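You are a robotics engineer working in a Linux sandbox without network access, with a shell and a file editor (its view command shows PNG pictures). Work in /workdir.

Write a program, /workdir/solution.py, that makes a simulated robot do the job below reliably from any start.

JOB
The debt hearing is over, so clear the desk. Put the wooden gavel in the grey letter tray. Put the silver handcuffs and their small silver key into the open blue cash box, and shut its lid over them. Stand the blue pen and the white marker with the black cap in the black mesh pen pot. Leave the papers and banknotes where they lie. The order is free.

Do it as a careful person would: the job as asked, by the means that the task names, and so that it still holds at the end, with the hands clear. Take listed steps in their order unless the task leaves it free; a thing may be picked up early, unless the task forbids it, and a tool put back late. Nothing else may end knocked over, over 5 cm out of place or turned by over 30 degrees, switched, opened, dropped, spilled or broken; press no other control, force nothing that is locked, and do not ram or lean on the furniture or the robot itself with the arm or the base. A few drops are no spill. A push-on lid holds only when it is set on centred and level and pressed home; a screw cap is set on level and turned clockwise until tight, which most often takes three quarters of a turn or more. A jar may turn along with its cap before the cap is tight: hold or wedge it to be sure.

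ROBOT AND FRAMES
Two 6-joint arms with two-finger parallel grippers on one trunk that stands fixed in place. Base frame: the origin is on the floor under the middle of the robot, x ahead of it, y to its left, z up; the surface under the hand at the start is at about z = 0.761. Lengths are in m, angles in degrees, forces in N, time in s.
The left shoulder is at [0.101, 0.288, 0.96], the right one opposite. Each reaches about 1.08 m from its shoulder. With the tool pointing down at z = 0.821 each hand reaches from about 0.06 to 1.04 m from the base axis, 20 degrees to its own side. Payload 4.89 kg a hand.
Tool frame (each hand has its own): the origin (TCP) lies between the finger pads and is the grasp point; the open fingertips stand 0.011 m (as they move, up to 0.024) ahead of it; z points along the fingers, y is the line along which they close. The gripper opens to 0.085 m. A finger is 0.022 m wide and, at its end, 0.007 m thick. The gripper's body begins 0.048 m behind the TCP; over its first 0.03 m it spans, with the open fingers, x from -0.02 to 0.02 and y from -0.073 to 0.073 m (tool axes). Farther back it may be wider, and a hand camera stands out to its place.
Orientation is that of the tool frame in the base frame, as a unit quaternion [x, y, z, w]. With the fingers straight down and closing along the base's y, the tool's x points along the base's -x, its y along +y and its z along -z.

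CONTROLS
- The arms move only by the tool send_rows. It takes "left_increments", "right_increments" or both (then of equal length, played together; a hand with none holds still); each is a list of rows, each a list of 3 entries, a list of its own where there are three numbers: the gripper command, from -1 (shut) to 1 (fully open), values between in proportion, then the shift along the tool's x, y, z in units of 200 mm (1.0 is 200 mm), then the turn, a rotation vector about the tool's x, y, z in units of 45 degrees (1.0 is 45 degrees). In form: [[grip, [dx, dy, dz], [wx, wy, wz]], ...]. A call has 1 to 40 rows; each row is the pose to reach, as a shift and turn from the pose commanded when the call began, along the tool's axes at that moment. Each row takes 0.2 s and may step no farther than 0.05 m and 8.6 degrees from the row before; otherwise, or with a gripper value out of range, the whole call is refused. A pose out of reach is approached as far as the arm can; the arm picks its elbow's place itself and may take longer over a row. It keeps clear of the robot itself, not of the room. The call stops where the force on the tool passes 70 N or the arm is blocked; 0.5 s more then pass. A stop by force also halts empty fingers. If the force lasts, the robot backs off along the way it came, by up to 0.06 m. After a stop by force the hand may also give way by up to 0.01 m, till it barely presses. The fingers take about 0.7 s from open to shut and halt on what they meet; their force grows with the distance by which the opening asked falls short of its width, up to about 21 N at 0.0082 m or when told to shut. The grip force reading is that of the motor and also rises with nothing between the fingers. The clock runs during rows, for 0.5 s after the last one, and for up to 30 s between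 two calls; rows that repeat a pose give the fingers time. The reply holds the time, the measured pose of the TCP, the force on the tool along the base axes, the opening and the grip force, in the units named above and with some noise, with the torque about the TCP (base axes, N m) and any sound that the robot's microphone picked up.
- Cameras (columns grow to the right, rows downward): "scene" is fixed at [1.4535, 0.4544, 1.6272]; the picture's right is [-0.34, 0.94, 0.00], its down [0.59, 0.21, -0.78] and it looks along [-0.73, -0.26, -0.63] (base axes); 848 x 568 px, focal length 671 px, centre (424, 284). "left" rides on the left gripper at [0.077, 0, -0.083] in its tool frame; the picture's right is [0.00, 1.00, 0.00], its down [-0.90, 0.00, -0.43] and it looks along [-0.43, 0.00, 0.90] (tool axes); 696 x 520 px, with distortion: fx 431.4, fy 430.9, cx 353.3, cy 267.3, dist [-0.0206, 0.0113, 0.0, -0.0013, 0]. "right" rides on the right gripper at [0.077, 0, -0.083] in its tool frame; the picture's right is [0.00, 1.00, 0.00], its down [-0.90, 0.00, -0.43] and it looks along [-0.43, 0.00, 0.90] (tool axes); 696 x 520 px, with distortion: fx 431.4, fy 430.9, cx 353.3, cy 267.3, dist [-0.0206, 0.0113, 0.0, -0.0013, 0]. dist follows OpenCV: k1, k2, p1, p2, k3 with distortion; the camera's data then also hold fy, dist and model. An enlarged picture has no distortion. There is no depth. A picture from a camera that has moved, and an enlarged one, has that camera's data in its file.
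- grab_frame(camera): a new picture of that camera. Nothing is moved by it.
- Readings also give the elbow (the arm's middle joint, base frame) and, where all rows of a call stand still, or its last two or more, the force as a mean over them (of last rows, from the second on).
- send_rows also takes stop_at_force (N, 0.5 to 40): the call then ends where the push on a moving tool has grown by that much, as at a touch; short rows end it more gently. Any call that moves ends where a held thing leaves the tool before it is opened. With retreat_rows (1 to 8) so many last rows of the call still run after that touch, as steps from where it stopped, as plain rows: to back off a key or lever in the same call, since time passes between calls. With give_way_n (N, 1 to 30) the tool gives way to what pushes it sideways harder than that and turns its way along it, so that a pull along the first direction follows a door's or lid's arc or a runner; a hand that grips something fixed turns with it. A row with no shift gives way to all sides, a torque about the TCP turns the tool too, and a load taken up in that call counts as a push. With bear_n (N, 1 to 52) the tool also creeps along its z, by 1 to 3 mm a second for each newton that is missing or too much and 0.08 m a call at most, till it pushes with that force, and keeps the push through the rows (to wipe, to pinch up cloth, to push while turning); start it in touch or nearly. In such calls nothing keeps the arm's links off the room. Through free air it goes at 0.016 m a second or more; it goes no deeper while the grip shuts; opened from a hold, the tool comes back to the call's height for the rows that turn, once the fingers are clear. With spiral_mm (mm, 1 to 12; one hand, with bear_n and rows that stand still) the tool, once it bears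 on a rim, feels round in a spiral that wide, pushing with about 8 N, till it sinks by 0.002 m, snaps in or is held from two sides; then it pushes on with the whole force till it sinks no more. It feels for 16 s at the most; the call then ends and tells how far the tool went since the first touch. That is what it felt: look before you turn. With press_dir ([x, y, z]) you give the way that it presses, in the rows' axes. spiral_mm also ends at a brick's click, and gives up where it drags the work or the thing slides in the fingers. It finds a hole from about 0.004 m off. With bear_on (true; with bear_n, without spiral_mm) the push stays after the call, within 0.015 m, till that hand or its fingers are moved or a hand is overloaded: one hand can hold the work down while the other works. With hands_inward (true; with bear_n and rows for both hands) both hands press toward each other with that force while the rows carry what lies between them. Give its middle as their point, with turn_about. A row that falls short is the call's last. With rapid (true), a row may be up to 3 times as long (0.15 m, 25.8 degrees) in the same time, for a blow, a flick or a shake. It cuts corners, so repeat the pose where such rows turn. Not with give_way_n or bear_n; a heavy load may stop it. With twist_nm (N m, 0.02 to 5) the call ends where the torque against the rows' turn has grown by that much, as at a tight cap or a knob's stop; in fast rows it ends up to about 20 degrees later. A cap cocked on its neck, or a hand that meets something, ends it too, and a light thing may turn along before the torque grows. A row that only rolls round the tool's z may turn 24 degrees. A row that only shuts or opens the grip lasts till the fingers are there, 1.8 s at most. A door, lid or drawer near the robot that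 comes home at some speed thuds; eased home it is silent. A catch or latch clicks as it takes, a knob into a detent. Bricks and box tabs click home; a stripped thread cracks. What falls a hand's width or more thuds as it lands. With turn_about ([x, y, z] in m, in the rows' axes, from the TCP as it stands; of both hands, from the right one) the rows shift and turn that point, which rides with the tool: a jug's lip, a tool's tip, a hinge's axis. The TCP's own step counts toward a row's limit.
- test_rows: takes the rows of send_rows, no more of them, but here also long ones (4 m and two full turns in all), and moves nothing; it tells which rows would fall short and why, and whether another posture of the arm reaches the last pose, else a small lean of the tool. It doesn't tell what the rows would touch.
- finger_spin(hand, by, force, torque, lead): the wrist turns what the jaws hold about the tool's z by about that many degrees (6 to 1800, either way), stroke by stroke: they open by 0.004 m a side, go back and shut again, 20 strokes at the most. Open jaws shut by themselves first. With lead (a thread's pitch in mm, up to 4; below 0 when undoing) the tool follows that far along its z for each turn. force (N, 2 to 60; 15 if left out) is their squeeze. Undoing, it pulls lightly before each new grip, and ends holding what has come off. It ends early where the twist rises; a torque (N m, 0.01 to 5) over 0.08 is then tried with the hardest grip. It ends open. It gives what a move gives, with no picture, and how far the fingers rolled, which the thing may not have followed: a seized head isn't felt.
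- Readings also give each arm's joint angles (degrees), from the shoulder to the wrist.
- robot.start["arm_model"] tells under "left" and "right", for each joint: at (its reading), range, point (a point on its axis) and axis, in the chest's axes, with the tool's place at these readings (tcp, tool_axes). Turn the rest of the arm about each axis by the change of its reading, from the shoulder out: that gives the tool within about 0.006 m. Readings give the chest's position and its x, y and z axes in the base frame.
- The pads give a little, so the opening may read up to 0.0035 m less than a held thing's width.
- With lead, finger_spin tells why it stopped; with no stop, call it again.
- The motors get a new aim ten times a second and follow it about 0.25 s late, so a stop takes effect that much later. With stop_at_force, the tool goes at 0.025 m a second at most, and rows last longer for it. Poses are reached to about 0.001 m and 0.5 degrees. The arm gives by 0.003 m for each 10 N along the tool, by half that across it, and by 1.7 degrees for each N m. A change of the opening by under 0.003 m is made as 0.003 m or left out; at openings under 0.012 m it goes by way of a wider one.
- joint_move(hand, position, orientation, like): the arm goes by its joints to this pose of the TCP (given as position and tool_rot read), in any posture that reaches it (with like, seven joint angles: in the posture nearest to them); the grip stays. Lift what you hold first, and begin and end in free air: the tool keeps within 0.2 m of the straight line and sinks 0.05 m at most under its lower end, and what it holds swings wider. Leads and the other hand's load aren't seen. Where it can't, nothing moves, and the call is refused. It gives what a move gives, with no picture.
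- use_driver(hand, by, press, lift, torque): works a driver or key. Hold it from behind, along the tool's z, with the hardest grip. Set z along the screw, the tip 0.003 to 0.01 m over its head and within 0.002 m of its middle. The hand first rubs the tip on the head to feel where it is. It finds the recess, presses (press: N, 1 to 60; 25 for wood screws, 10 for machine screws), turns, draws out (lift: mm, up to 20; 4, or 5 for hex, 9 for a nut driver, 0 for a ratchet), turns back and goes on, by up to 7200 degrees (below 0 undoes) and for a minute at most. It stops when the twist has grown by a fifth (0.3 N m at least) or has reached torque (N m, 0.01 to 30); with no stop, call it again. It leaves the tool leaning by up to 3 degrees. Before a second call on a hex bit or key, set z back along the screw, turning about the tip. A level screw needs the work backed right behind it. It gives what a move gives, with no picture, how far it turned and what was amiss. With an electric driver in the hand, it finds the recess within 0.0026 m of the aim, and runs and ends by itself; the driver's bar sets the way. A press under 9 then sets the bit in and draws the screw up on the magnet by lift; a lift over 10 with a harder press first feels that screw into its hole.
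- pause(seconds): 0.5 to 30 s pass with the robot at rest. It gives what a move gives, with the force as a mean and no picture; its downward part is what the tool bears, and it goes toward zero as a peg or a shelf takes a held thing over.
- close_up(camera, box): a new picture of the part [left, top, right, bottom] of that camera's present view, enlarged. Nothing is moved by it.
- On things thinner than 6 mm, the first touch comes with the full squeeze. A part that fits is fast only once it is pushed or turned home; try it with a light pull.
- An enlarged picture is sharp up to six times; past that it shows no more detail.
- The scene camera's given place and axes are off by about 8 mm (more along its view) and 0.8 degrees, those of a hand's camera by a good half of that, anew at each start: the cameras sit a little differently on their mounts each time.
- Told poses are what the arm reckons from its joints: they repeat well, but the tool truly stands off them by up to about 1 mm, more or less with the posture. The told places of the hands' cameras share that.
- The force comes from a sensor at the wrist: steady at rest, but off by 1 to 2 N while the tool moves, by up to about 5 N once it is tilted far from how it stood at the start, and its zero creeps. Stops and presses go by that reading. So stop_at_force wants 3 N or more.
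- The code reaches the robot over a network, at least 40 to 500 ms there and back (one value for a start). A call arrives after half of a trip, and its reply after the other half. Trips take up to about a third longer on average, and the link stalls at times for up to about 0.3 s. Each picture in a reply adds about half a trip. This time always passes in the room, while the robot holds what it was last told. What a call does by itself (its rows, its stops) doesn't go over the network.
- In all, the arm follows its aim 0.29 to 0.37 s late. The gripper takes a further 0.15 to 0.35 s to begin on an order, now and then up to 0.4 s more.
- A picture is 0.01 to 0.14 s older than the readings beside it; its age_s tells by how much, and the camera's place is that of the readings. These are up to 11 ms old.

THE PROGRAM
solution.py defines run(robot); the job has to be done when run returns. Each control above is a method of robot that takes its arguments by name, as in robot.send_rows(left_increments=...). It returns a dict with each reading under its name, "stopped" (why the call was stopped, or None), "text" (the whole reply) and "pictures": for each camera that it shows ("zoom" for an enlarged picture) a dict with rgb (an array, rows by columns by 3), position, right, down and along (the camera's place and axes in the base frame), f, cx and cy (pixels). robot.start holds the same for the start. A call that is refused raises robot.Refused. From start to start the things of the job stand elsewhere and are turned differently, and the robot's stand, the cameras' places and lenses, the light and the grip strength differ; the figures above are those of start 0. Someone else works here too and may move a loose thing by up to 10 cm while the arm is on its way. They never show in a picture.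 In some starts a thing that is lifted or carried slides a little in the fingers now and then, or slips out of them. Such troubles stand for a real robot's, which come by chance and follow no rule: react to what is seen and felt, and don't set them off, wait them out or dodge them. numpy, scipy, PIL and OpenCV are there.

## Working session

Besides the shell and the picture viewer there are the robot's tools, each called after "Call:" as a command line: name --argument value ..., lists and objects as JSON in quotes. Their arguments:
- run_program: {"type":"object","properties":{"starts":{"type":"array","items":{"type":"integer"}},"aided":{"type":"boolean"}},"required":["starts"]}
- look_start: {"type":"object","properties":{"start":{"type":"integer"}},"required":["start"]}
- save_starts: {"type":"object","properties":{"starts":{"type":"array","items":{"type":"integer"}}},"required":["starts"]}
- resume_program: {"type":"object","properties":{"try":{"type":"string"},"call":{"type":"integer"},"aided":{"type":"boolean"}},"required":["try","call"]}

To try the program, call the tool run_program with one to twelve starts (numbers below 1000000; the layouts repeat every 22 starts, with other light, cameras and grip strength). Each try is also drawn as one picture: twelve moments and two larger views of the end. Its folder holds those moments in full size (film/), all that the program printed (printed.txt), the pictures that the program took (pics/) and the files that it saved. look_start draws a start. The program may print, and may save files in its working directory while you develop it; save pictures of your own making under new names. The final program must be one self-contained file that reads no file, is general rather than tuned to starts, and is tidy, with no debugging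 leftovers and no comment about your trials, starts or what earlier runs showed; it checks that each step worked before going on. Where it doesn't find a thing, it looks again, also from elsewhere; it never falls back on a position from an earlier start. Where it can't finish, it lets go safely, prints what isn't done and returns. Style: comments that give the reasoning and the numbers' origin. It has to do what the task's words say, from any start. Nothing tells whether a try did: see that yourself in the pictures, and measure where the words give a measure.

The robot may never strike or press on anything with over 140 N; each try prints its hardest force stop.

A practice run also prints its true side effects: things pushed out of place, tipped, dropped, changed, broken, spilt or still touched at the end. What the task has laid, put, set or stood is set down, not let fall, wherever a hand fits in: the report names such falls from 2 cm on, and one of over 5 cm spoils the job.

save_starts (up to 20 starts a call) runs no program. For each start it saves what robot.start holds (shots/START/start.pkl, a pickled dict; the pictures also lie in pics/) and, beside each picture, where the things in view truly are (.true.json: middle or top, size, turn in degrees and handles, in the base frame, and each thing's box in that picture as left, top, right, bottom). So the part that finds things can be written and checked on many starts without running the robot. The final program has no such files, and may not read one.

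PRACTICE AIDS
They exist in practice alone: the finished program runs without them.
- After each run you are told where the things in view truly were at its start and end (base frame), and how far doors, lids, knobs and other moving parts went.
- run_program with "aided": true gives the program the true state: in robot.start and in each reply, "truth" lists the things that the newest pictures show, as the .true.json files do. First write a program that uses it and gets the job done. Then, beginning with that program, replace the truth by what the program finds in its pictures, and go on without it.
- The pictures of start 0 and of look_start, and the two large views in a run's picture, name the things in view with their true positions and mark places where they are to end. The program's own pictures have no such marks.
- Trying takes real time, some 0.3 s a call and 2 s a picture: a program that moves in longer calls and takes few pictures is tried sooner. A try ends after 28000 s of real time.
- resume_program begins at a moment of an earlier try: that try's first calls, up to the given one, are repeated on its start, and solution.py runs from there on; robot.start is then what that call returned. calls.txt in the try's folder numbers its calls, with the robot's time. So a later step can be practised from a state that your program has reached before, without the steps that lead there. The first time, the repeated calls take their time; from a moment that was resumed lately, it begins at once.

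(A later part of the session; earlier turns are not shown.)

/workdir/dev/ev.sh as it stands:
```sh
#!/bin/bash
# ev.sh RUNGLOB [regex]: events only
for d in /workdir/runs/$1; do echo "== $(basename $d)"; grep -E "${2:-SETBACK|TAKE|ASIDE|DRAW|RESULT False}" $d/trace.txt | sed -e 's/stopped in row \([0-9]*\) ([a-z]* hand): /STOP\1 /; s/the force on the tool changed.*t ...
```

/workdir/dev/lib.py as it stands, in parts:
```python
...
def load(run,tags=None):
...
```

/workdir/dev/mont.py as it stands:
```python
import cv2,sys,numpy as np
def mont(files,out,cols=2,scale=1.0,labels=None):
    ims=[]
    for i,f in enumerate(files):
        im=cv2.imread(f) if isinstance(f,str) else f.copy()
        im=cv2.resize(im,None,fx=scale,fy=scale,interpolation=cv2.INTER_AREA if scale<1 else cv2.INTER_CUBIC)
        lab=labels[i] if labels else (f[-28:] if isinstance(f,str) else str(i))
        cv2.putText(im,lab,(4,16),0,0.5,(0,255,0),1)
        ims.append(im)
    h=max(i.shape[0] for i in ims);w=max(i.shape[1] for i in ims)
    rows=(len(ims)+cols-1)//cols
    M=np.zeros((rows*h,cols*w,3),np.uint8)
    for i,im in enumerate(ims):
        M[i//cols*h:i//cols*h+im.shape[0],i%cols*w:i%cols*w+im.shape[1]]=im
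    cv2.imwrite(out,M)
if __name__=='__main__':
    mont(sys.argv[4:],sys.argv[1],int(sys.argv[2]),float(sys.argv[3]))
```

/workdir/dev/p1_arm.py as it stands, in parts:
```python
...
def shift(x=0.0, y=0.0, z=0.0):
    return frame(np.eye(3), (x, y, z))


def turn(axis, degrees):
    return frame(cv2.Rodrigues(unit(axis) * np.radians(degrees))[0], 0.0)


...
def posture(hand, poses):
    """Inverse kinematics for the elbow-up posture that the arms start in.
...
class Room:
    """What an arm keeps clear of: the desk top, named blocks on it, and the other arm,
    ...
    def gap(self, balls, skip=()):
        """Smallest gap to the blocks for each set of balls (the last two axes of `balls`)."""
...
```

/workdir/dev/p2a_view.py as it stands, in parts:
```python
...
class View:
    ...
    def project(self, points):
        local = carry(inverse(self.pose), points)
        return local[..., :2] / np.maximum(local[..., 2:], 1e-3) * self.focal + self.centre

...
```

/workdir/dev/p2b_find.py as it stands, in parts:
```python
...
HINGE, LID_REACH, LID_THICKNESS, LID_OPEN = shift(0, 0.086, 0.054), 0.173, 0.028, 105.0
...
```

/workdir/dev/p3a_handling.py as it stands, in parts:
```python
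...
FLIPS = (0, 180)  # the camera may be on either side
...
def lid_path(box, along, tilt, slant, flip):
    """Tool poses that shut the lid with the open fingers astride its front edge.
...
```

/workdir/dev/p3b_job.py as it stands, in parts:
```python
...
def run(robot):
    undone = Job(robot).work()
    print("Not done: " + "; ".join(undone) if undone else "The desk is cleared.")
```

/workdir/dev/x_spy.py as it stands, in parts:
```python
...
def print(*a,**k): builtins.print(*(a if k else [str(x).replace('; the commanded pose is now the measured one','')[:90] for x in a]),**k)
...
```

```bash
cd /workdir/dev; ./ev.sh '018*' 'SETBACK|TAKE|ASIDE|DRAW|INBOX|RESULT False' 135; cat dry1.txt
```

```text
== 018_start220
44 gavel TAKE gavel left (1.003 0.095 y-110 s1.18 f0) lean 28 [-0.034 -0.006  0.039] z 0.8024
77 key TAKE key left (0.382 0.260 y111 s1.39 f0) lean 24 [-0.01  -0.     0.027] z 0.7906
111 handcuffs TAKE handcuffs left (0.891 0.176 y-123 s1.25 f2) lean 0 [-0.    -0.022  0.024] z 0.7882
143 lid INBOX ('handcuffs' [-0.051 0.005 0.012]) ('right cuf' [-0.031 0.034 0.007]) ('handcuff ' [-0.064 -0.03 0.006])
172 marker TAKE marker right (0.801 -0.181 y12 s1.31 f0) lean 15 [ 0.037 -0.     0.027] z 0.7902
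211 pen TAKE pen right (0.799 -0.242 y-3 s1.33 f0) lean 15 [ 0.041 -0.     0.027] z 0.7902
== 018_start224
44 gavel TAKE gavel left (0.935 -0.017 y-116 s1.15 f0) lean 30 [-0.069 -0.006  0.042] z 0.7976
101 key TAKE key left (0.503 0.084 y-158 s1.43 f0) lean 22 [-0.004 -0.     0.027] z 0.7821
233 handcuffs TAKE handcuffs left (0.831 0.075 y-128 s1.22 f2) lean 0 [-0.    -0.022  0.024] z 0.7848
392 lid INBOX ('handcuffs' [-0.053 -0.017 0.008]) ('right cuf' [0.025 0.028 0.008]) ('handcuff ' [0.072 -0.024 0.006])
424 marker TAKE marker left (0.639 -0.341 y-94 s1.07 f0) lean 28 [-0.043 -0.     0.027] z 0.7821
469 pen TAKE pen right (0.695 -0.226 y-4 s1.29 f0) lean 42 [ 0.053 -0.     0.026] z 0.7808
== 018_start230
44 gavel TAKE gavel right (0.933 -0.054 y-117 s1.16 f0) lean 29 [-0.066 -0.003  0.042] z 0.8019
74 key TAKE key left (0.351 -0.095 y-153 s1.34 f0) lean 22 [-0.004  0.     0.027] z 0.7863
88 key SETBACK STOP5 the held thing left the tool clear_away/take/take/move
95 key TAKE key left (0.349 -0.094 y-160 s1.42 f0) lean 22 [-0.004  0.     0.027] z 0.7863
131 handcuffs TAKE handcuffs left (0.830 0.038 y-129 s1.25 f2) lean 0 [-0.    -0.022  0.024] z 0.7890
172 lid INBOX ('handcuffs' [-0.058 -0.02 0.008]) ('right cuf' [0.012 0.038 0.008]) ('handcuff ' [0.074 -0.023 0.006])
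201 marker TAKE marker right (0.728 -0.275 y-167 s1.35 f0) lean 28 [-0.043 -0.     0.027] z 0.7862
240 pen TAKE pen right (0.724 -0.364 y-33 s1.33 f0) lean 42 [ 0.053 -0.     0.026] z 0.7850
== 018_start234
44 gavel TAKE gavel right (0.943 -0.080 y-117 s1.13 f0) lean 29 [-0.066 -0.003  0.042] z 0.7992
80 key TAKE key right (0.255 0.085 y35 s1.35 f0) lean 22 [-0.004  0.     0.027] z 0.7836
120 handcuffs TAKE handcuffs left (0.841 0.014 y-128 s1.15 f2) lean 0 [-0.    -0.022  0.024] z 0.7812
250 lid INBOX ('handcuffs' [-0.05 0.006 0.009]) ('right cuf' [-0.011 0.029 0.006]) ('handcuff ' [0.005 -0.03 0.004])
280 marker TAKE marker right (0.693 -0.301 y142 s1.21 f0) lean 28 [ 0.043 -0.     0.027] z 0.7835
319 pen TAKE pen right (0.713 -0.415 y4 s1.21 f0) lean 42 [ 0.053 -0.     0.026] z 0.7823
== 018_start237
44 gavel TAKE gavel right (0.932 -0.059 y-116 s1.16 f0) lean 29 [-0.066 -0.003  0.042] z 0.8073
48 gavel SETBACK things are no longer where they were seen clear_away/take/take
56 gavel TAKE gavel right (0.932 -0.060 y-116 s1.16 f0) lean 29 [-0.066 -0.003  0.042] z 0.8073
89 key TAKE key left (0.261 0.117 y-144 s1.42 f0) lean 24 [-0.01  -0.     0.027] z 0.7917
128 handcuffs TAKE handcuffs left (0.830 0.033 y-127 s1.31 f2) lean 0 [-0.    -0.022  0.024] z 0.7893
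162 lid INBOX ('handcuffs' [0.054 0.009 0.009]) ('right cuf' [-0.032 -0.011 0.008]) ('handcuff ' [0.071 -0.018 0.006])
191 marker TAKE marker right (0.719 -0.290 y-178 s1.35 f0) lean 28 [ 0.043 -0.     0.027] z 0.7916
196 marker SETBACK things are no longer where they were seen clear_away/take/take
213 marker TAKE marker right (0.695 -0.377 y-166 s1.29 f0) lean 28 [ 0.043 -0.     0.027] z 0.7916
252 pen TAKE pen right (0.833 -0.398 y-5 s1.23 f0) lean 28 [-0.047  0.     0.027] z 0.7916
== 018_start238
44 gavel TAKE gavel right (0.932 -0.129 y-116 s1.11 f0) lean 29 [-0.066 -0.003  0.042] z 0.7965
74 key TAKE key left (0.488 -0.243 y-167 s1.28 f0) lean 24 [-0.01  -0.     0.027] z 0.7809
112 handcuffs TAKE handcuffs left (0.828 -0.034 y-127 s1.02 f2) lean 0 [-0.    -0.022  0.024] z 0.7836
149 lid INBOX ('handcuffs' [0.052 0.01 0.01]) ('right cuf' [-0.031 -0.008 0.009]) ('handcuff ' [0.068 -0.018 0.006])
188 marker SETBACK there is no clear way for the arm clear_away/is_home/locate/<genexpr>/sight/look/go
212 marker SETBACK there is no clear way for the arm clear_away/is_home/locate/<genexpr>/sight/look/go
250 marker SETBACK there is no clear way for the arm clear_away/is_home/locate/<genexpr>/sight/look/go
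328 marker TAKE marker right (0.862 -0.326 y162 s1.09 f0) lean 28 [ 0.043 -0.     0.027] z 0.7809
367 pen TAKE pen right (0.760 -0.386 y-175 s1.09 f0) lean 28 [ 0.047 -0.     0.027] z 0.7809
372 pen SETBACK things are no longer where they were seen clear_away/take/take
389 pen TAKE pen right (0.818 -0.339 y-176 s1.10 f0) lean 28 [ 0.047 -0.     0.027] z 0.7809
== 018_start239
44 gavel TAKE gavel right (0.946 0.061 y-112 s1.17 f0) lean 48 [-0.063 -0.005  0.04 ] z 0.8096
76 key TAKE key right (0.244 0.056 y149 s1.38 f0) lean 22 [-0.004 -0.     0.027] z 0.7966
111 handcuffs TAKE handcuffs left (0.854 0.038 y-172 s1.37 f0) lean 0 [ 0.011 -0.024  0.024] z 0.7943
143 lid INBOX ('handcuffs' [0.025 -0.005 0.009]) ('right cuf' [-0.046 0.0 0.014]) ('handcuff ' [0.003 -0.028 0.005])
172 marker TAKE marker right (0.735 -0.248 y8 s1.25 f0) lean 28 [ 0.043 -0.     0.027] z 0.7965
211 pen TAKE pen right (0.799 -0.298 y6 s1.39 f0) lean 15 [ 0.041 -0.     0.027] z 0.7963
== 018_start240
44 gavel TAKE gavel right (0.956 0.029 y-109 s1.17 f0) lean 48 [-0.063 -0.005  0.04 ] z 0.7911
75 key TAKE key right (0.545 0.077 y-120 s1.38 f0) lean 24 [-0.01  -0.     0.027] z 0.7781
86 key ASIDE
101 key TAKE key left (0.629 0.119 y-91 s1.40 f0) lean 22 [-0.004  0.     0.027] z 0.7781
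136 handcuffs TAKE handcuffs left (0.842 0.109 y-120 s1.22 f2) lean 0 [-0.    -0.022  0.024] z 0.7757
168 lid INBOX ('handcuffs' [0.034 0.002 0.023]) ('right cuf' [-0.013 -0.012 0.009]) ('handcuff ' [-0.074 -0.026 0.007])
198 marker TAKE marker right (0.767 -0.220 y26 s1.24 f0) lean 28 [ 0.043 -0.     0.027] z 0.7780
237 pen TAKE pen right (0.797 -0.343 y4 s1.09 f0) lean 28 [-0.047 -0.     0.027] z 0.7780
== 018_start241
45 gavel TAKE gavel left (0.975 0.002 y-111 s1.17 f0) lean 30 [-0.069 -0.006  0.042] z 0.8094
77 key TAKE key left (0.515 0.061 y125 s1.43 f0) lean 24 [-0.01  -0.     0.027] z 0.7939
120 handcuffs TAKE handcuffs left (0.865 0.087 y-122 s1.15 f2) lean 0 [-0.    -0.022  0.024] z 0.7915
159 lid INBOX ('handcuffs' [0.05 0.006 0.01]) ('right cuf' [-0.034 -0.012 0.008]) ('handcuff ' [0.067 -0.021 0.006])
188 marker TAKE marker right (0.750 -0.243 y-49 s1.02 f0) lean 28 [-0.043  0.     0.027] z 0.7938
228 pen TAKE pen right (0.875 -0.266 y-100 s1.13 f0) lean 42 [ 0.053 -0.     0.026] z 0.7926
242 pen SETBACK STOP1 the held thing left the tool clear_away/put/go/move
261 pen TAKE pen left (0.646 0.091 y35 s1.32 f0) lean 42 [ 0.053 -0.     0.026] z 0.7926
== 018_start47
44 gavel TAKE gavel right (0.970 -0.036 y-106 s1.27 f0) lean 37 [-0.066 -0.006  0.041] z 0.8108
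227 key TAKE key right (0.340 -0.079 y84 s1.34 f0) lean 22 [-0.004 -0.     0.027] z 0.7962
262 handcuffs TAKE handcuffs left (0.858 0.050 y-121 s1.33 f2) lean 0 [-0.    -0.022  0.024] z 0.7989
301 lid INBOX ('handcuffs' [-0.051 -0.017 0.009]) ('right cuf' [0.034 0.018 0.009]) ('handcuff ' [-0.0 -0.029 0.007])
330 marker TAKE marker right (0.811 -0.284 y-173 s1.30 f0) lean 15 [ 0.037 -0.     0.027] z 0.7959
369 pen TAKE pen right (0.850 -0.356 y-144 s1.16 f0) lean 28 [ 0.047 -0.     0.027] z 0.7962
0 gl kr hl(f2 p0>24 pull0) Ll mr pr 358s 9s
1 [gavel draw_clear: neither hand can reach] kl hl(f2 p0>12 pull0) Ll mr pr 295s 8s
2 gl > ! gl kr hl(f2 p10>34 pull0) Ll mr pl 412s 34s
3 gr kr hl(f2 p10>46 pull0) Ll mr pr 347s 11s
4 gl kl hl(f2 p0>0 pull0) Ll mr pr 354s 10s
5 gl kl hl(f2 p0>24 pull0) Ll mr pr 364s 13s
6 gl kl hl(f2 p0>12 pull0) Ll mr pr 390s 10s
7 gr kl hl(f2 p16>38 pull0) Ll mr pr 354s 12s
8 [gavel draw_clear: neither hand can reach] kr hr(f2 p0>12 pull0) Lr mr pr 329s 11s
9 gr kl hr(f0 p0>24 pull0) Lr mr pr 338s 11s
10 gr kl hl(f2 p0>24 pull0) Ll mr pr 342s 11s
11 gr kr hr(f2 p0>12 pull0) Ll ml pr 404s 10s
12 [gavel draw_clear: neither hand can reach] kl hr(f2 p0>12 pull0) Ll mr pr 321s 13s
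13 [gavel draw_clear: neither hand can reach] kl hl(f2 p0>24 pull0) Ll ml pr 330s 25s
14 gr kr hr(f2 p0>0 pull0) Ll mr pr 343s 101s
15 gr ! kr hl(f2 p0>24 pull0) Ll mr pr 352s 137s
16 gr kr hr(f2 p0>0 pull0) [lid swing_lid/cheapest: neither hand can follo] mr pr 327s 143s
17 gr kl hr(f0 p0>36 pull0) > hl(f0 p0>0 pull0) Ll mr pr 426s 168s
18 gr kl hl(f2 p0>12 pull0) Ll mr pr 357s 36s
19 gl kr hl(f0 p0>0 pull0) Ll mr pr 340s 13s
20 gr kl hr(f0 p16>51 pull30) > hl(f0 p0>0 pull0) Ll ml pr 403s 68s
21 gr kl hl(f2 p0>24 pull0) Ll mr pr 349s 16s
```

```bash
cd /workdir/dev && ./ev.sh '018*237' 'FIND letter|SCORE letter|SCORE gavel|gavel SET|truth (letter|tray)' 170 | head -24;  ./ev.sh '018*240' 'truth cash box \[|STANDING|pen SET|truth pen \[' 150; ./ev.sh '018*238' 'FIND marker' 150 | head -22
```

```text
== 018_start237
36 survey FIND letter tray l 12 (0.428 -0.477 y103 s1.39 f0) (0.435 -0.512 y102 s1.07 f0) true [0.428 -0.479 0.798] 12.0 1.5s
36 survey FIND letter tray s 1 (0.480 -0.470 y92 s0.87 f0) (0.406 -0.524 y13 s0.73 f0) true [0.428 -0.479 0.798] 12.0 0.1s
48 gavel SCORE letter tray s 0.82
48 gavel FIND letter tray s 1 (0.442 -0.485 y102 s1.18 f0) (0.442 -0.486 y-78 s1.11 f0) true [0.428 -0.479 0.798] 12.0 0.2s
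48 gavel SETBACK things are no longer where they were seen clear_away/take/take
61 gavel SCORE letter tray s 1.18
61 gavel FIND letter tray s 1 (0.442 -0.485 y102 s1.18 f0) (0.450 -0.528 y102 s0.86 f0) true [0.428 -0.479 0.798] 12.0 0.2s
69 gavel SCORE letter tray s 1.12
69 gavel FIND letter tray s 1 (0.440 -0.484 y102 s1.12 f0) (0.459 -0.572 y-77 s0.78 f0) true [0.428 -0.479 0.798] 12.0 0.2s
69 gavel SET [ 0.3908 -0.5647  0.8113] lean 29
95 key SCORE letter tray s 1.05
95 key FIND letter tray s 1 (0.441 -0.485 y103 s1.05 f0) (0.455 -0.550 y-77 s1.05 f0) true [0.428 -0.479 0.798] 12.0 0.1s
105 key SCORE letter tray s 1.05
105 key FIND letter tray s 1 (0.441 -0.485 y103 s1.05 f0) (0.455 -0.551 y-77 s1.05 f0) true [0.428 -0.479 0.798] 12.0 0.2s
134 handcuffs SCORE letter tray s 0.96
134 handcuffs FIND letter tray s 1 (0.455 -0.550 y-77 s1.04 f0) (0.441 -0.486 y103 s0.96 f0) true [0.428 -0.479 0.798] 12.0 0.2s
144 handcuffs SCORE letter tray s 1.06
144 handcuffs FIND letter tray s 1 (0.441 -0.484 y103 s1.06 f0) (0.455 -0.550 y-77 s1.05 f0) true [0.428 -0.479 0.798] 12.0 0.1s
166 lid SCORE letter tray s 0.62
166 lid FIND letter tray s 1 (0.442 -0.494 y-76 s0.66 f0) (0.566 -0.448 y-90 s0.51 f0) true [0.428 -0.479 0.798] 12.0 0.1s
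195 marker SCORE letter tray s 0.88
195 marker FIND letter tray s 1 (0.456 -0.552 y-77 s0.96 f0) (0.434 -0.466 y-80 s0.92 f0) true [0.428 -0.479 0.798] 12.0 0.2s
217 marker SCORE letter tray s 0.94
== 018_start240
174 lid   truth cash box [0.362 0.345 0.779] -176.0 0 
189 marker STANDING marker (0.437 0.067 y129 s0.20 f0) [0.77 -0.219 0.761]
225 marker STANDING marker (0.448 0.043 y-2 s1.75 f0) [0.443 0.042 0.821]
231 pen STANDING pen (0.411 0.023 y-107 s0.19 f0) [0.798 -0.345 0.757]
248 pen   truth pen [0.797 -0.342 0.801] 5.0 8 
250 pen   truth pen [0.434 0.019 0.961] 112.0 72 
251 pen   truth pen [0.435 0.021 0.956] 113.0 72 
252 pen SET [0.4284 0.0414 0.874 ] lean 44
253 pen   truth pen [0.431 0.036 0.83] 111.0 72 
254 pen   truth pen [0.431 0.035 0.824] 113.0 72 
255 pen   truth pen [0.438 0.037 0.814] 118.0 72 
263 pen STANDING pen (0.439 0.031 y-62 s2.52 f0) [0.438 0.037 0.814]
== 018_start238
36 survey FIND marker l 12 (1.182 0.412 y-179 s1.10 f0) (0.862 -0.326 y163 s1.02 f0) true [0.86 -0.324 0.764] 164.0 1.6s
176 marker FIND marker l 2 (1.066 0.387 y-95 s0.70 f0) (1.141 0.368 y-176 s0.68 f0) true [0.86 -0.324 0.764] 164.0 0.1s
179 marker FIND marker l 3 (1.061 0.265 y93 s1.03 f0) (1.127 0.377 y-113 s0.63 f0) true [0.86 -0.324 0.764] 164.0 0.2s
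182 marker FIND marker l 4 (1.061 0.285 y91 s0.70 f0) (1.084 0.316 y53 s0.67 f0) true [0.86 -0.324 0.764] 164.0 0.2s
188 marker FIND marker l 2 (1.443 0.439 y179 s0.77 f0) (1.467 0.439 y-2 s0.76 f0) true [0.86 -0.324 0.764] 164.0 0.2s
200 marker FIND marker l 2 (1.066 0.386 y-95 s0.72 f0) (1.142 0.369 y-179 s0.66 f0) true [0.86 -0.324 0.764] 164.0 0.1s
203 marker FIND marker l 3 (1.060 0.272 y97 s1.02 f0) (1.145 0.367 y-171 s0.58 f0) true [0.86 -0.324 0.764] 164.0 0.2s
206 marker FIND marker l 4 (1.060 0.285 y87 s0.71 f0) (1.082 0.280 y64 s0.70 f0) true [0.86 -0.324 0.764] 164.0 0.3s
212 marker FIND marker l 2 (1.441 0.439 y178 s0.79 f0) (1.468 0.438 y-2 s0.75 f0) true [0.86 -0.324 0.764] 164.0 0.2s
224 marker FIND marker l 2 (1.145 0.423 y-172 s0.64 f0) (1.082 0.368 y-64 s0.59 f0) true [0.86 -0.324 0.764] 164.0 0.2s
227 marker FIND marker l 3 (1.067 0.372 y-93 s0.67 f0) (1.148 0.420 y180 s0.57 f0) true [0.86 -0.324 0.764] 164.0 0.2s
231 marker FIND marker l 4 (1.082 0.373 y-78 s0.57 f0) (1.143 0.346 y-173 s0.52 f0) true [0.86 -0.324 0.764] 164.0 0.3s
237 marker FIND marker l 2 (1.130 0.246 y-174 s0.75 f0) (1.464 0.453 y0 s0.74 f0) true [0.86 -0.324 0.764] 164.0 0.2s
244 marker FIND marker l 2 (1.065 0.307 y-105 s0.66 f0) (1.088 0.289 y85 s0.66 f0) true [0.86 -0.324 0.764] 164.0 0.2s
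247 marker FIND marker l 3 (1.080 0.343 y72 s0.64 f0) (1.142 0.288 y-156 s0.58 f0) true [0.86 -0.324 0.764] 164.0 0.2s
250 marker FIND marker l 4 (1.087 0.287 y85 s0.61 f0) (1.141 0.287 y-155 s0.57 f0) true [0.86 -0.324 0.764] 164.0 0.2s
263 marker FIND marker l 2 (1.133 0.374 y-102 s0.82 f0) (1.161 0.420 y-180 s0.78 f0) true [0.86 -0.324 0.764] 164.0 0.2s
266 marker FIND marker l 3 (1.084 0.338 y65 s0.82 f0) (1.109 0.301 y92 s0.65 f0) true [0.86 -0.324 0.764] 164.0 0.2s
269 marker FIND marker l 4 (1.085 0.337 y65 s0.81 f0) (1.111 0.280 y94 s0.64 f0) true [0.86 -0.324 0.764] 164.0 0.2s
276 marker FIND marker l 2 (1.128 0.245 y111 s0.76 f0) (1.270 0.629 y-95 s0.75 f0) true [0.86 -0.324 0.764] 164.0 0.2s
282 marker FIND marker l 2 (1.269 0.629 y-94 s0.74 f0) (1.316 0.682 y5 s0.66 f0) true [0.86 -0.324 0.764] 164.0 0.1s
```

```bash
cd /workdir/dev && ./ev.sh '018*224' 'FIND (gavel|key|handcuffs)' 135 | head -48; ./ev.sh '018*47' 'FIND (gavel|key)' 135 | head -30
```

```text
== 018_start224
36 survey FIND gavel l 12 (0.935 -0.017 y-115 s1.14 f0) (0.941 -0.012 y-116 s0.89 f1) true [0.934 -0.02 0.779] -116.0 6.2s
36 survey FIND key l 12 (0.503 0.083 y-157 s1.32 f0) (0.490 0.067 y77 s0.77 f0) true [0.503 0.083 0.757] -157.0 3.4s
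36 survey FIND handcuffs l 12 (0.844 -0.034 y-174 s1.21 f0) (0.845 -0.035 y-26 s1.11 f1) (0.832 0.075 y-127 s1.05 f2) (0.831 0.075 y-10
44 gavel FIND gavel r 2 (0.935 -0.017 y-116 s1.15 f0) (0.931 -0.029 y-116 s0.94 f1) true [0.934 -0.02 0.779] -116.0 0.7s
72 gavel FIND gavel r 2 (0.361 -0.352 y34 s0.92 f0) (0.345 -0.362 y33 s0.91 f1) true [0.363 -0.343 0.783] -144.0 0.7s
76 gavel FIND gavel r 3 (0.345 -0.363 y33 s0.89 f1) (0.361 -0.352 y34 s0.89 f0) true [0.363 -0.343 0.783] -144.0 0.8s
79 gavel FIND gavel r 4 (0.346 -0.362 y33 s0.83 f0) (0.383 -0.338 y-148 s0.76 f1) true [0.363 -0.343 0.783] -144.0 0.9s
85 gavel FIND gavel r 2 (0.370 -0.347 y-146 s1.05 f1) (0.376 -0.341 y-145 s1.05 f0) true [0.363 -0.343 0.783] -144.0 1.0s
92 gavel FIND gavel r 2 (0.364 -0.345 y-142 s0.99 f0) (0.329 -0.373 y-143 s0.86 f0) true [0.363 -0.343 0.783] -144.0 0.6s
95 gavel FIND gavel r 3 (0.366 -0.344 y-141 s1.02 f0) (0.329 -0.373 y-144 s0.87 f0) true [0.363 -0.343 0.783] -144.0 0.7s
101 key FIND key r 2 (0.503 0.084 y-158 s1.43 f0) (0.484 0.071 y47 s0.87 f0) true [0.503 0.083 0.757] -157.0 0.1s
128 key FIND key l 2 (0.487 0.431 y-80 s0.82 f0) (0.485 0.409 y70 s0.66 f0) true [0.487 0.432 0.761] -78.0 0.1s
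131 key FIND key l 3 (0.487 0.431 y-80 s0.83 f0) (0.501 0.422 y-172 s0.55 f0) true [0.487 0.432 0.761] -78.0 0.1s
134 key FIND key l 4 (0.487 0.432 y-80 s0.91 f0) (0.479 0.426 y-28 s0.60 f0) true [0.487 0.432 0.761] -78.0 0.1s
140 key FIND key l 2 (0.489 0.432 y-79 s1.36 f0) (0.493 0.408 y97 s0.79 f0) true [0.487 0.432 0.761] -78.0 0.3s
147 key FIND key l 2 (0.415 0.534 y90 s0.70 f0) (0.426 0.514 y108 s0.63 f0) true [0.487 0.432 0.761] -78.0 0.1s
150 key FIND key l 3 (0.421 0.559 y-63 s0.64 f0) (0.487 0.433 y-81 s0.60 f0) true [0.487 0.432 0.761] -78.0 0.1s
153 key FIND key l 4 (0.488 0.432 y-75 s0.96 f0) (0.597 0.449 y-95 s0.67 f0) true [0.487 0.432 0.761] -78.0 0.1s
185 key FIND key l 10 (0.404 -0.569 y-126 s0.78 f0) (0.962 -0.334 y-69 s0.73 f0) true [0.487 0.432 0.761] -78.0 2.1s
191 key FIND key r 2 (0.418 -0.450 y-100 s0.83 f0) (0.426 -0.484 y55 s0.29 f0) true [0.487 0.432 0.761] -78.0 0.1s
195 key FIND key r 3 (0.454 -0.431 y36 s0.68 f0) (0.280 -0.482 y167 s0.59 f0) true [0.487 0.432 0.761] -78.0 0.1s
198 key FIND key r 4 (0.453 -0.433 y-127 s0.66 f0) (0.320 -0.501 y-39 s0.62 f0) true [0.487 0.432 0.761] -78.0 0.1s
204 key FIND key r 2 (0.841 -0.260 y100 s0.66 f0) (0.843 -0.280 y-93 s0.65 f0) true [0.487 0.432 0.761] -78.0 0.1s
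207 key FIND key r 3 (0.841 -0.260 y100 s0.66 f0) (0.843 -0.280 y-93 s0.65 f0) true [0.487 0.432 0.761] -78.0 0.1s
210 key FIND key r 4 (1.100 -0.285 y-40 s0.53 f0) (1.094 -0.465 y107 s0.48 f0) true [0.487 0.432 0.761] -78.0 0.1s
210 key FIND key l 1 (0.638 0.383 y167 s0.79 f0) (0.575 0.379 y176 s0.79 f0) true [0.487 0.432 0.761] -78.0 1.1s
210 key FIND key l 1 (0.488 0.433 y-78 s1.29 f0) (0.479 0.419 y13 s1.00 f0) true [0.487 0.432 0.761] -78.0 0.9s
210 key FIND key l 1 (0.366 -0.527 y-15 s0.98 f0) (0.357 -0.522 y140 s0.82 f0) true [0.487 0.432 0.761] -78.0 0.9s
210 key FIND key l 1 (1.108 -0.285 y155 s0.78 f0) (0.872 -0.020 y98 s0.77 f0) true [0.487 0.432 0.761] -78.0 1.1s
210 key FIND key l 1 (1.198 0.517 y101 s0.62 f0) (1.201 0.473 y-79 s0.47 f0) true [0.487 0.432 0.761] -78.0 0.9s
210 key FIND key r 1 (0.409 -0.525 y47 s0.90 f0) (0.301 -0.134 y-101 s0.84 f0) true [0.487 0.432 0.761] -78.0 1.0s
210 key FIND key r 1 (0.417 -0.543 y74 s0.84 f0) (0.426 -0.522 y-125 s0.75 f0) true [0.487 0.432 0.761] -78.0 0.9s
210 key FIND key r 1 (0.477 -0.109 y-171 s0.80 f0) (0.603 0.446 y10 s0.78 f0) true [0.487 0.432 0.761] -78.0 0.9s
210 key FIND key r 1 (1.121 -0.284 y58 s1.08 f0) (1.107 -0.277 y-14 s0.86 f0) true [0.487 0.432 0.761] -78.0 0.9s
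210 key FIND key r 1 (0.962 -0.334 y-69 s0.73 f0) (0.481 -0.328 y-131 s0.72 f0) true [0.487 0.432 0.761] -78.0 0.9s
218 key FIND key l 2 (0.486 0.432 y-77 s1.13 f0) (0.486 0.410 y77 s0.76 f0) true [0.487 0.432 0.761] -78.0 0.1s
227 handcuffs FIND handcuffs r 2 (0.830 0.075 y-127 s1.44 f2) (0.830 0.077 y-127 s1.35 f2) (0.831 0.072 y-127 s1.33 f2) (0.842 -0.034 y
233 handcuffs FIND handcuffs r 3 (0.842 -0.032 y-173 s1.24 f0) (0.831 0.075 y-128 s1.22 f2) (0.842 -0.032 y173 s1.20 f0) (0.842 -0.033 
260 handcuffs FIND handcuffs l 2 (0.520 0.472 y97 s0.80 f0) (0.522 0.474 y68 s0.80 f0) (0.527 0.470 y-6 s0.70 f3) (0.501 0.552 y-73 s0.
263 handcuffs FIND handcuffs l 3 (0.520 0.471 y97 s0.75 f0) (0.521 0.471 y100 s0.68 f0) (0.529 0.469 y-15 s0.62 f2) (0.525 0.470 y63 s0
266 handcuffs FIND handcuffs l 4 (0.520 0.472 y97 s0.86 f0) (0.520 0.473 y97 s0.65 f0) (0.526 0.471 y71 s0.59 f1) (0.502 0.558 y-95 s0.
272 handcuffs FIND handcuffs l 2 (0.519 0.472 y99 s0.95 f0) (0.462 0.546 y43 s0.93 f2) (0.517 0.472 y99 s0.92 f0) (0.464 0.546 y43 s0.9
278 handcuffs FIND handcuffs l 2 (0.520 0.469 y-84 s0.83 f1) (0.525 0.468 y-97 s0.78 f0) (0.519 0.468 y-82 s0.73 f1) (0.519 0.469 y-98 
281 handcuffs FIND handcuffs l 3 (0.520 0.468 y-83 s0.83 f1) (0.525 0.469 y-96 s0.76 f0) (0.521 0.467 y-94 s0.71 f0) (0.520 0.468 y-83 
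285 handcuffs FIND handcuffs l 4 (0.520 0.469 y-83 s0.79 f1) (0.525 0.469 y-96 s0.72 f0) (0.520 0.471 y-90 s0.67 f0) (0.523 0.472 y115 
291 handcuffs FIND handcuffs l 2 (0.464 0.546 y38 s0.80 f2) (0.466 0.546 y37 s0.77 f2) (0.461 0.545 y35 s0.71 f2) (0.520 0.473 y97 s0.7
294 handcuffs FIND handcuffs l 3 (0.520 0.471 y98 s0.82 f0) (0.518 0.473 y98 s0.77 f0) (0.464 0.546 y37 s0.73 f2) (0.466 0.547 y41 s0.6
== 018_start47
36 survey FIND gavel l 12 (0.974 -0.023 y-108 s1.17 f0) (0.977 -0.027 y-109 s1.07 f1) true [0.973 -0.026 0.794] -107.0 6.0s
36 survey FIND key l 12 (0.342 -0.079 y84 s0.81 f0) (1.139 0.541 y108 s0.66 f0) true [0.341 -0.079 0.772] 83.0 3.3s
44 gavel FIND gavel r 2 (0.970 -0.036 y-106 s1.27 f0) (0.974 -0.023 y-107 s1.17 f0) true [0.973 -0.026 0.794] -107.0 0.7s
68 gavel FIND gavel r 2 (0.513 -0.491 y65 s0.95 f0) (0.500 -0.516 y65 s0.77 f1) true [0.512 -0.485 0.798] 69.0 0.6s
72 gavel FIND gavel r 3 (0.512 -0.488 y67 s0.93 f0) (0.522 -0.462 y69 s0.79 f0) true [0.512 -0.485 0.798] 69.0 0.9s
75 gavel FIND gavel r 4 (0.512 -0.487 y68 s0.91 f0) (0.519 -0.469 y69 s0.76 f1) true [0.512 -0.485 0.798] 69.0 1.0s
81 gavel FIND gavel r 2 (0.512 -0.491 y67 s0.98 f0) (0.197 -0.384 y100 s0.89 f0) true [0.512 -0.485 0.798] 69.0 1.1s
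88 gavel FIND gavel r 2 (0.513 -0.487 y68 s0.81 f0) (0.557 -0.385 y-112 s0.71 f0) true [0.512 -0.485 0.798] 69.0 0.7s
91 gavel FIND gavel r 3 (0.511 -0.488 y69 s0.91 f0) (0.512 -0.478 y68 s0.77 f1) true [0.512 -0.485 0.798] 69.0 0.9s
94 gavel FIND gavel r 4 (0.512 -0.488 y67 s0.91 f0) (0.514 -0.480 y67 s0.74 f1) true [0.512 -0.485 0.798] 69.0 1.0s
100 gavel FIND gavel r 2 (0.172 -0.373 y-91 s0.70 f0) (0.184 -0.238 y92 s0.66 f0) true [0.512 -0.485 0.798] 69.0 0.7s
104 gavel FIND gavel r 3 (0.289 -0.485 y94 s0.73 f1) (0.174 -0.299 y-92 s0.58 f0) true [0.512 -0.485 0.798] 69.0 0.8s
107 gavel FIND gavel r 4 (0.177 -0.236 y91 s0.65 f0) (0.174 -0.299 y-93 s0.64 f0) true [0.512 -0.485 0.798] 69.0 0.9s
141 gavel FIND gavel l 10 (0.171 -0.196 y90 s0.81 f0) (0.171 -0.250 y90 s0.80 f0) true [0.512 -0.485 0.798] 69.0 5.1s
148 gavel FIND gavel r 2 (0.170 -0.170 y-92 s0.98 f0) (0.169 -0.170 y-91 s0.90 f1) true [0.512 -0.485 0.798] 69.0 0.6s
153 gavel FIND gavel r 3 (0.168 -0.025 y91 s1.02 f0) (0.167 -0.029 y91 s0.98 f1) true [0.512 -0.485 0.798] 69.0 0.8s
156 gavel FIND gavel r 4 (0.168 0.057 y-91 s0.86 f0) (0.167 0.044 y90 s0.83 f1) true [0.512 -0.485 0.798] 69.0 1.0s
163 gavel FIND gavel r 2 (0.231 -0.058 y-82 s0.92 f0) (0.237 -0.119 y93 s0.87 f0) true [0.512 -0.485 0.798] 69.0 0.7s
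166 gavel FIND gavel r 3 (0.169 -0.186 y89 s0.87 f0) (0.169 -0.124 y89 s0.82 f0) true [0.512 -0.485 0.798] 69.0 0.9s
169 gavel FIND gavel r 4 (0.169 -0.186 y89 s0.87 f0) (0.169 -0.124 y89 s0.82 f0) true [0.512 -0.485 0.798] 69.0 0.9s
175 gavel FIND gavel r 2 (0.189 0.307 y-92 s0.91 f1) (0.164 0.128 y90 s0.78 f1) true [0.512 -0.485 0.798] 69.0 0.6s
178 gavel FIND gavel r 3 (0.188 0.401 y95 s0.82 f1) (0.184 0.414 y96 s0.80 f0) true [0.512 -0.485 0.798] 69.0 0.7s
181 gavel FIND gavel r 4 (0.185 0.433 y-83 s0.87 f1) (0.188 0.401 y95 s0.85 f1) true [0.512 -0.485 0.798] 69.0 0.8s
181 gavel FIND gavel l 1 (0.177 0.425 y91 s0.89 f1) (0.324 0.780 y-173 s0.89 f1) true [0.512 -0.485 0.798] 69.0 2.7s
181 gavel FIND gavel l 1 (0.346 0.213 y-47 s0.94 f1) (0.178 0.339 y-91 s0.92 f1) true [0.512 -0.485 0.798] 69.0 2.8s
181 gavel FIND gavel l 1 (0.648 -0.516 y95 s0.99 f0) (0.520 -0.484 y69 s0.95 f1) true [0.512 -0.485 0.798] 69.0 3.2s
181 gavel FIND gavel l 1 (1.018 -0.123 y-11 s0.64 f0) (0.740 0.066 y84 s0.63 f0) true [0.512 -0.485 0.798] 69.0 3.1s
181 gavel FIND gavel l 1 (0.507 0.283 y137 s0.91 f0) (0.504 0.282 y136 s0.86 f1) true [0.512 -0.485 0.798] 69.0 3.1s
181 gavel FIND gavel r 1 (0.175 -0.422 y-92 s0.95 f1) (0.178 -0.426 y-93 s0.93 f0) true [0.512 -0.485 0.798] 69.0 3.1s
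```

```bash
cd /workdir/dev && cat tr.sh show.py; ./tr.sh 018_start240 168 184 | cut -c1-170; python show.py '018*240' "168<=l['n']<=190" 3 .6
```

```text
#!/bin/bash
# tr.sh RUN from to
awk -v a=$2 -v b=$3 '$1>=a && $1<=b' /workdir/runs/$1/trace.txt | grep -v "\(SCORE\|FIND\) [a-z ]* s " | grep -v "truth \(chain\|left\|right\|banknote\)" | sed -e 's/stopped in row \([0-9]*\) ([a-z]* hand): /STOP\1 /; s/the force on the tool changed.*tool got/touch/; s/; the commanded pose is now the measured one//; s/, / /g' | cut -c1-140
from lib import *
# show.py RUNGLOB "filter expr on l" cols scale [crop l,t,r,b]
L,z=load(sys.argv[1]); L=[l for i,l in enumerate(L) if eval(sys.argv[2],dict(l,i=i,N=len(L)))]
c=eval(sys.argv[5]) if len(sys.argv)>5 else (0,0,9999,9999)
mont([l['pic']['rgb'][c[1]:c[3],c[0]:c[2],::-1].copy() for l in L],'/workdir/dev/m1.png',int(sys.argv[3]),float(sys.argv[4]),['%d %s %s'%(l['n'],l['hand'][0],l['tag']) for l in L])
168 lid FIND cash box l 2 (0.344 0.338 y-172 s1.33 f0) (0.398 0.346 y-171 s0.77 f0) true [0.344 0.337 0.779] -172.0 0.2s
168 lid INBOX ('handcuffs' [0.034 0.002 0.023]) ('right cuf' [-0.013 -0.012 0.009]) ('handcuff ' [-0.074 -0.026 0.007])
169 lid l t317 [0.4507 0.5174 1.025] w 0.0703 F [-0.1 -0.8 -0.1]   
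171 lid l t322 [0.4053 0.1896 1.0101] w 0.0703 F [0.8 0.5 1.1]   
173 lid l t326 [0.4042 0.2028 0.9607] w 0.0703 F [0.9 0.8 1.1] 4.0  
174 lid l t334 [0.3751 0.4067 0.8702] w 0.0703 F [-0.5 -1.2 -1.6]   
174 lid   truth handcuffs [0.319 0.33 0.764] -156.0 8 
174 lid   truth cash box [0.362 0.345 0.779] -176.0 0 
174 lid   truth handcuff key [0.433 0.377 0.758] 7.0 2 
174 lid   truth cash box lid [0.362 0.34 0.846] None None 11.8
175 lid l t335 [0.3739 0.4095 0.8591] w 0.0703 F [-0.1 -0.8 -1.9]   
175 lid   truth cash box lid [0.362 0.343 0.841] None None 8.0
176 lid l t338 [0.3698 0.4384 0.8589] w 0.0703 F [-0.3 -1.6 -0.2]   click
176 lid   truth cash box lid [0.362 0.347 0.829] None None -0.0
177 lid l t340 [0.3697 0.4382 0.929] w 0.0703 F [-0.6 -1.2 -0.7]   
178 lid l t343 [0.3697 0.4382 0.929] w 0.0 F [-0.6 -1.2 -0.7]   
180 lid l t346 [0.3331 0.4002 0.8897] w 0.0 F [0.7 0.9 0.7]   
181 lid l t349 [0.3335 0.3997 0.8604] w 0.0 F [0.5 0.8 1.1] 4.0 STOP15 touch 
182 lid l t351 [0.3335 0.3997 0.8604] w 0.0 F [0.4 1.0 1.4] 10 STOP5 touch 
183 lid l t353 [0.3332 0.3993 0.9104] w 0.0 F [0.9 1.2 0.2]   
183 lid RESULT TrueTraceback (most recent call last):
  File "/workdir/dev/show.py", line 3, in <module>
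    L,z=load(sys.argv[1]); L=[l for i,l in enumerate(L) if eval(sys.argv[2],dict(l,i=i,N=len(L)))]
                                                           ~~~~^^^^^^^^^^^^^^^^^^^^^^^^^^^^^^^^^^
  File "<string>", line 1, in <module>
NameError: name 'l' is not defined
```

View /workdir/runs/018_start240/film.png

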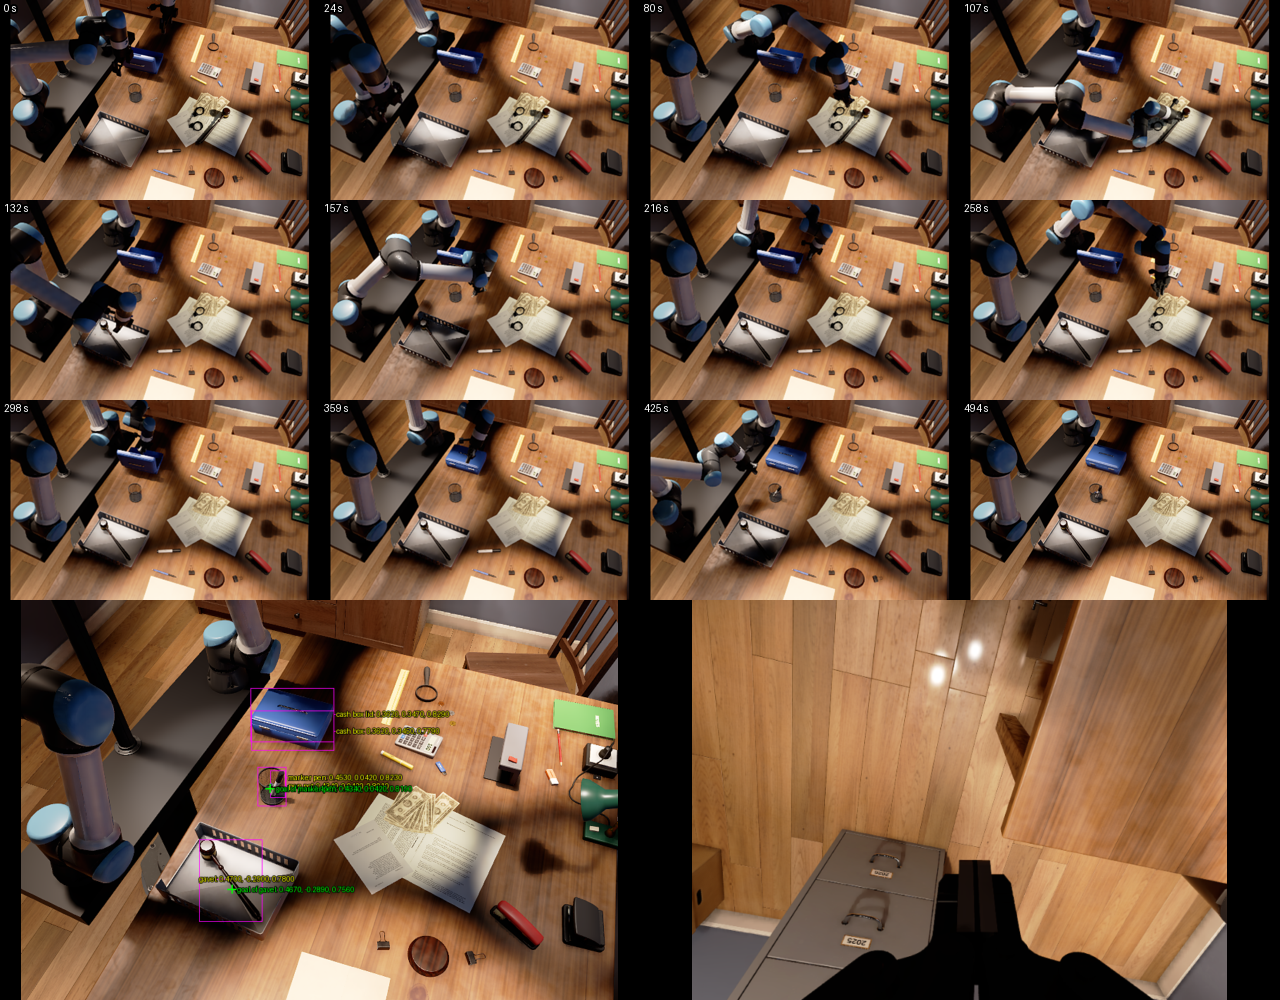

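```bash
cd /workdir/dev && cat > t_lid.py <<'E'
from lib import *
box=shift(.344,.338,.753)@turn(Z,-172)
res=[]
for along,tilt,slant,flip in itertools.product((-0.09,-0.04,0.04,0.09),(55,45,35),(0,-20,20,-40,40),FLIPS):
    path=np.array(lid_path(box,along,tilt,slant,flip))
    a,good,arm=posture('left',path[1:-1])
    if not good.all(): continue
    g=[]
    for ang,balls in zip(np.linspace(105,8,25),arm):
        R=Room(.753); lid=HINGE@turn(X,-ang)@shift(0,-LID_REACH/2)
        R.blocks['l']=[(box@lid@shift(z=.014),np.array([.125,LID_REACH/2,.014]))]
        g.append(R.gap(balls[:,None]))
    g=np.array(g); i,k=np.unravel_index(g.argmin(),g.shape)
    res.append((np.linalg.norm(path[1,:3,3]-(.4042,.2028,.9607))+np.linalg.norm(path[-2,:3,3]-(.3739,.4095,.8591)),along,tilt,slant,flip,g.min(),i,k))
for r in sorted(res)[:3]+sorted(res,key=lambda r:-r[5])[:4]: print(np.round(r,3))
E
python t_lid.py; python show.py '018*240' "160<=n<=173" 3 .6
```

```text
[ 4.0e-03 -4.0e-02  5.5e+01  0.0e+00  1.8e+02 -1.8e-02  1.7e+01  0.0e+00]
[ 8.0e-03 -4.0e-02  4.5e+01  0.0e+00  1.8e+02 -1.3e-02  1.5e+01  0.0e+00]
[ 9.0e-03 -4.0e-02  4.5e+01 -4.0e+01  1.8e+02  2.4e-02  1.5e+01  0.0e+00]
[ 1.05e-01 -9.00e-02  3.50e+01 -4.00e+01  1.80e+02  3.50e-02  1.50e+01
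  0.00e+00]
[ 1.5e-02 -4.0e-02  3.5e+01 -4.0e+01  1.8e+02  3.1e-02  1.5e+01  0.0e+00]
[ 1.04e-01 -9.00e-02  4.50e+01 -4.00e+01  1.80e+02  2.80e-02  1.50e+01
  0.00e+00]
[ 1.04e-01 -9.00e-02  5.50e+01 -4.00e+01  1.80e+02  2.60e-02  1.60e+01
  0.00e+00]
```

View /workdir/dev/m1.png

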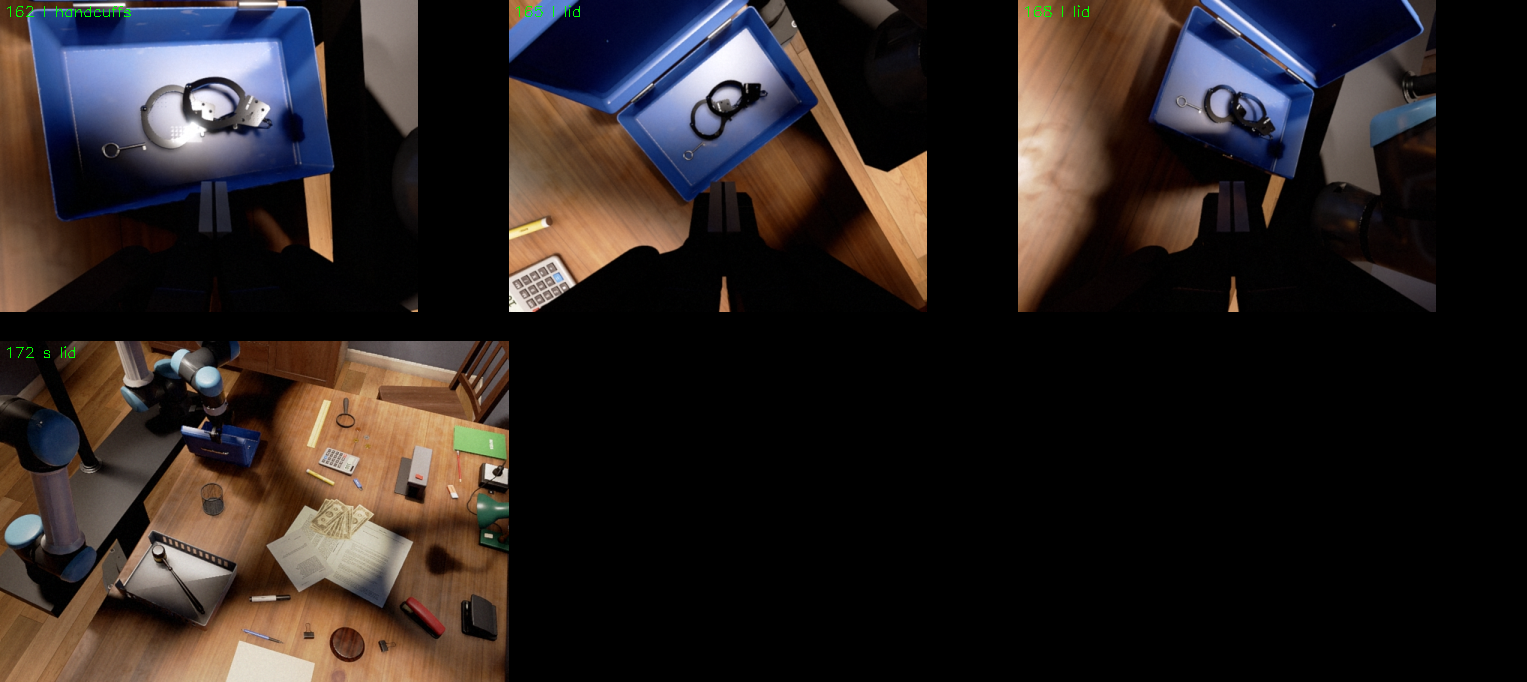

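```bash
cd /workdir/dev && python - <<'E'
from lib import *
ims=[];lab=[]
def add(run,ns,pt=None,size=300):
    L,z=load(run)
    for l in L:
        if l['n'] in ns and 'view' in l:
            c=l['view'].project(np.array([*pt,z+.01]) if pt else np.array(l['truth']['marker pen']['centre']))
            ims.append(cv2.getRectSubPix(l['view'].rgb[...,::-1].copy(),(size,size),tuple(map(float,c)))); lab.append(run[-3:]+' %d'%l['n'])
add('018*238',range(172,180),(1.061,.265))
add('018*238',range(14,19),(1.18,.41))
add('018*238',range(323,329)); add('018*241',range(184,189)); add('018*224',range(420,425)); add('018*230',range(197,202))
mont(ims,'/workdir/dev/m1.png',5,1,lab)
E
```

```text
(no output)
```

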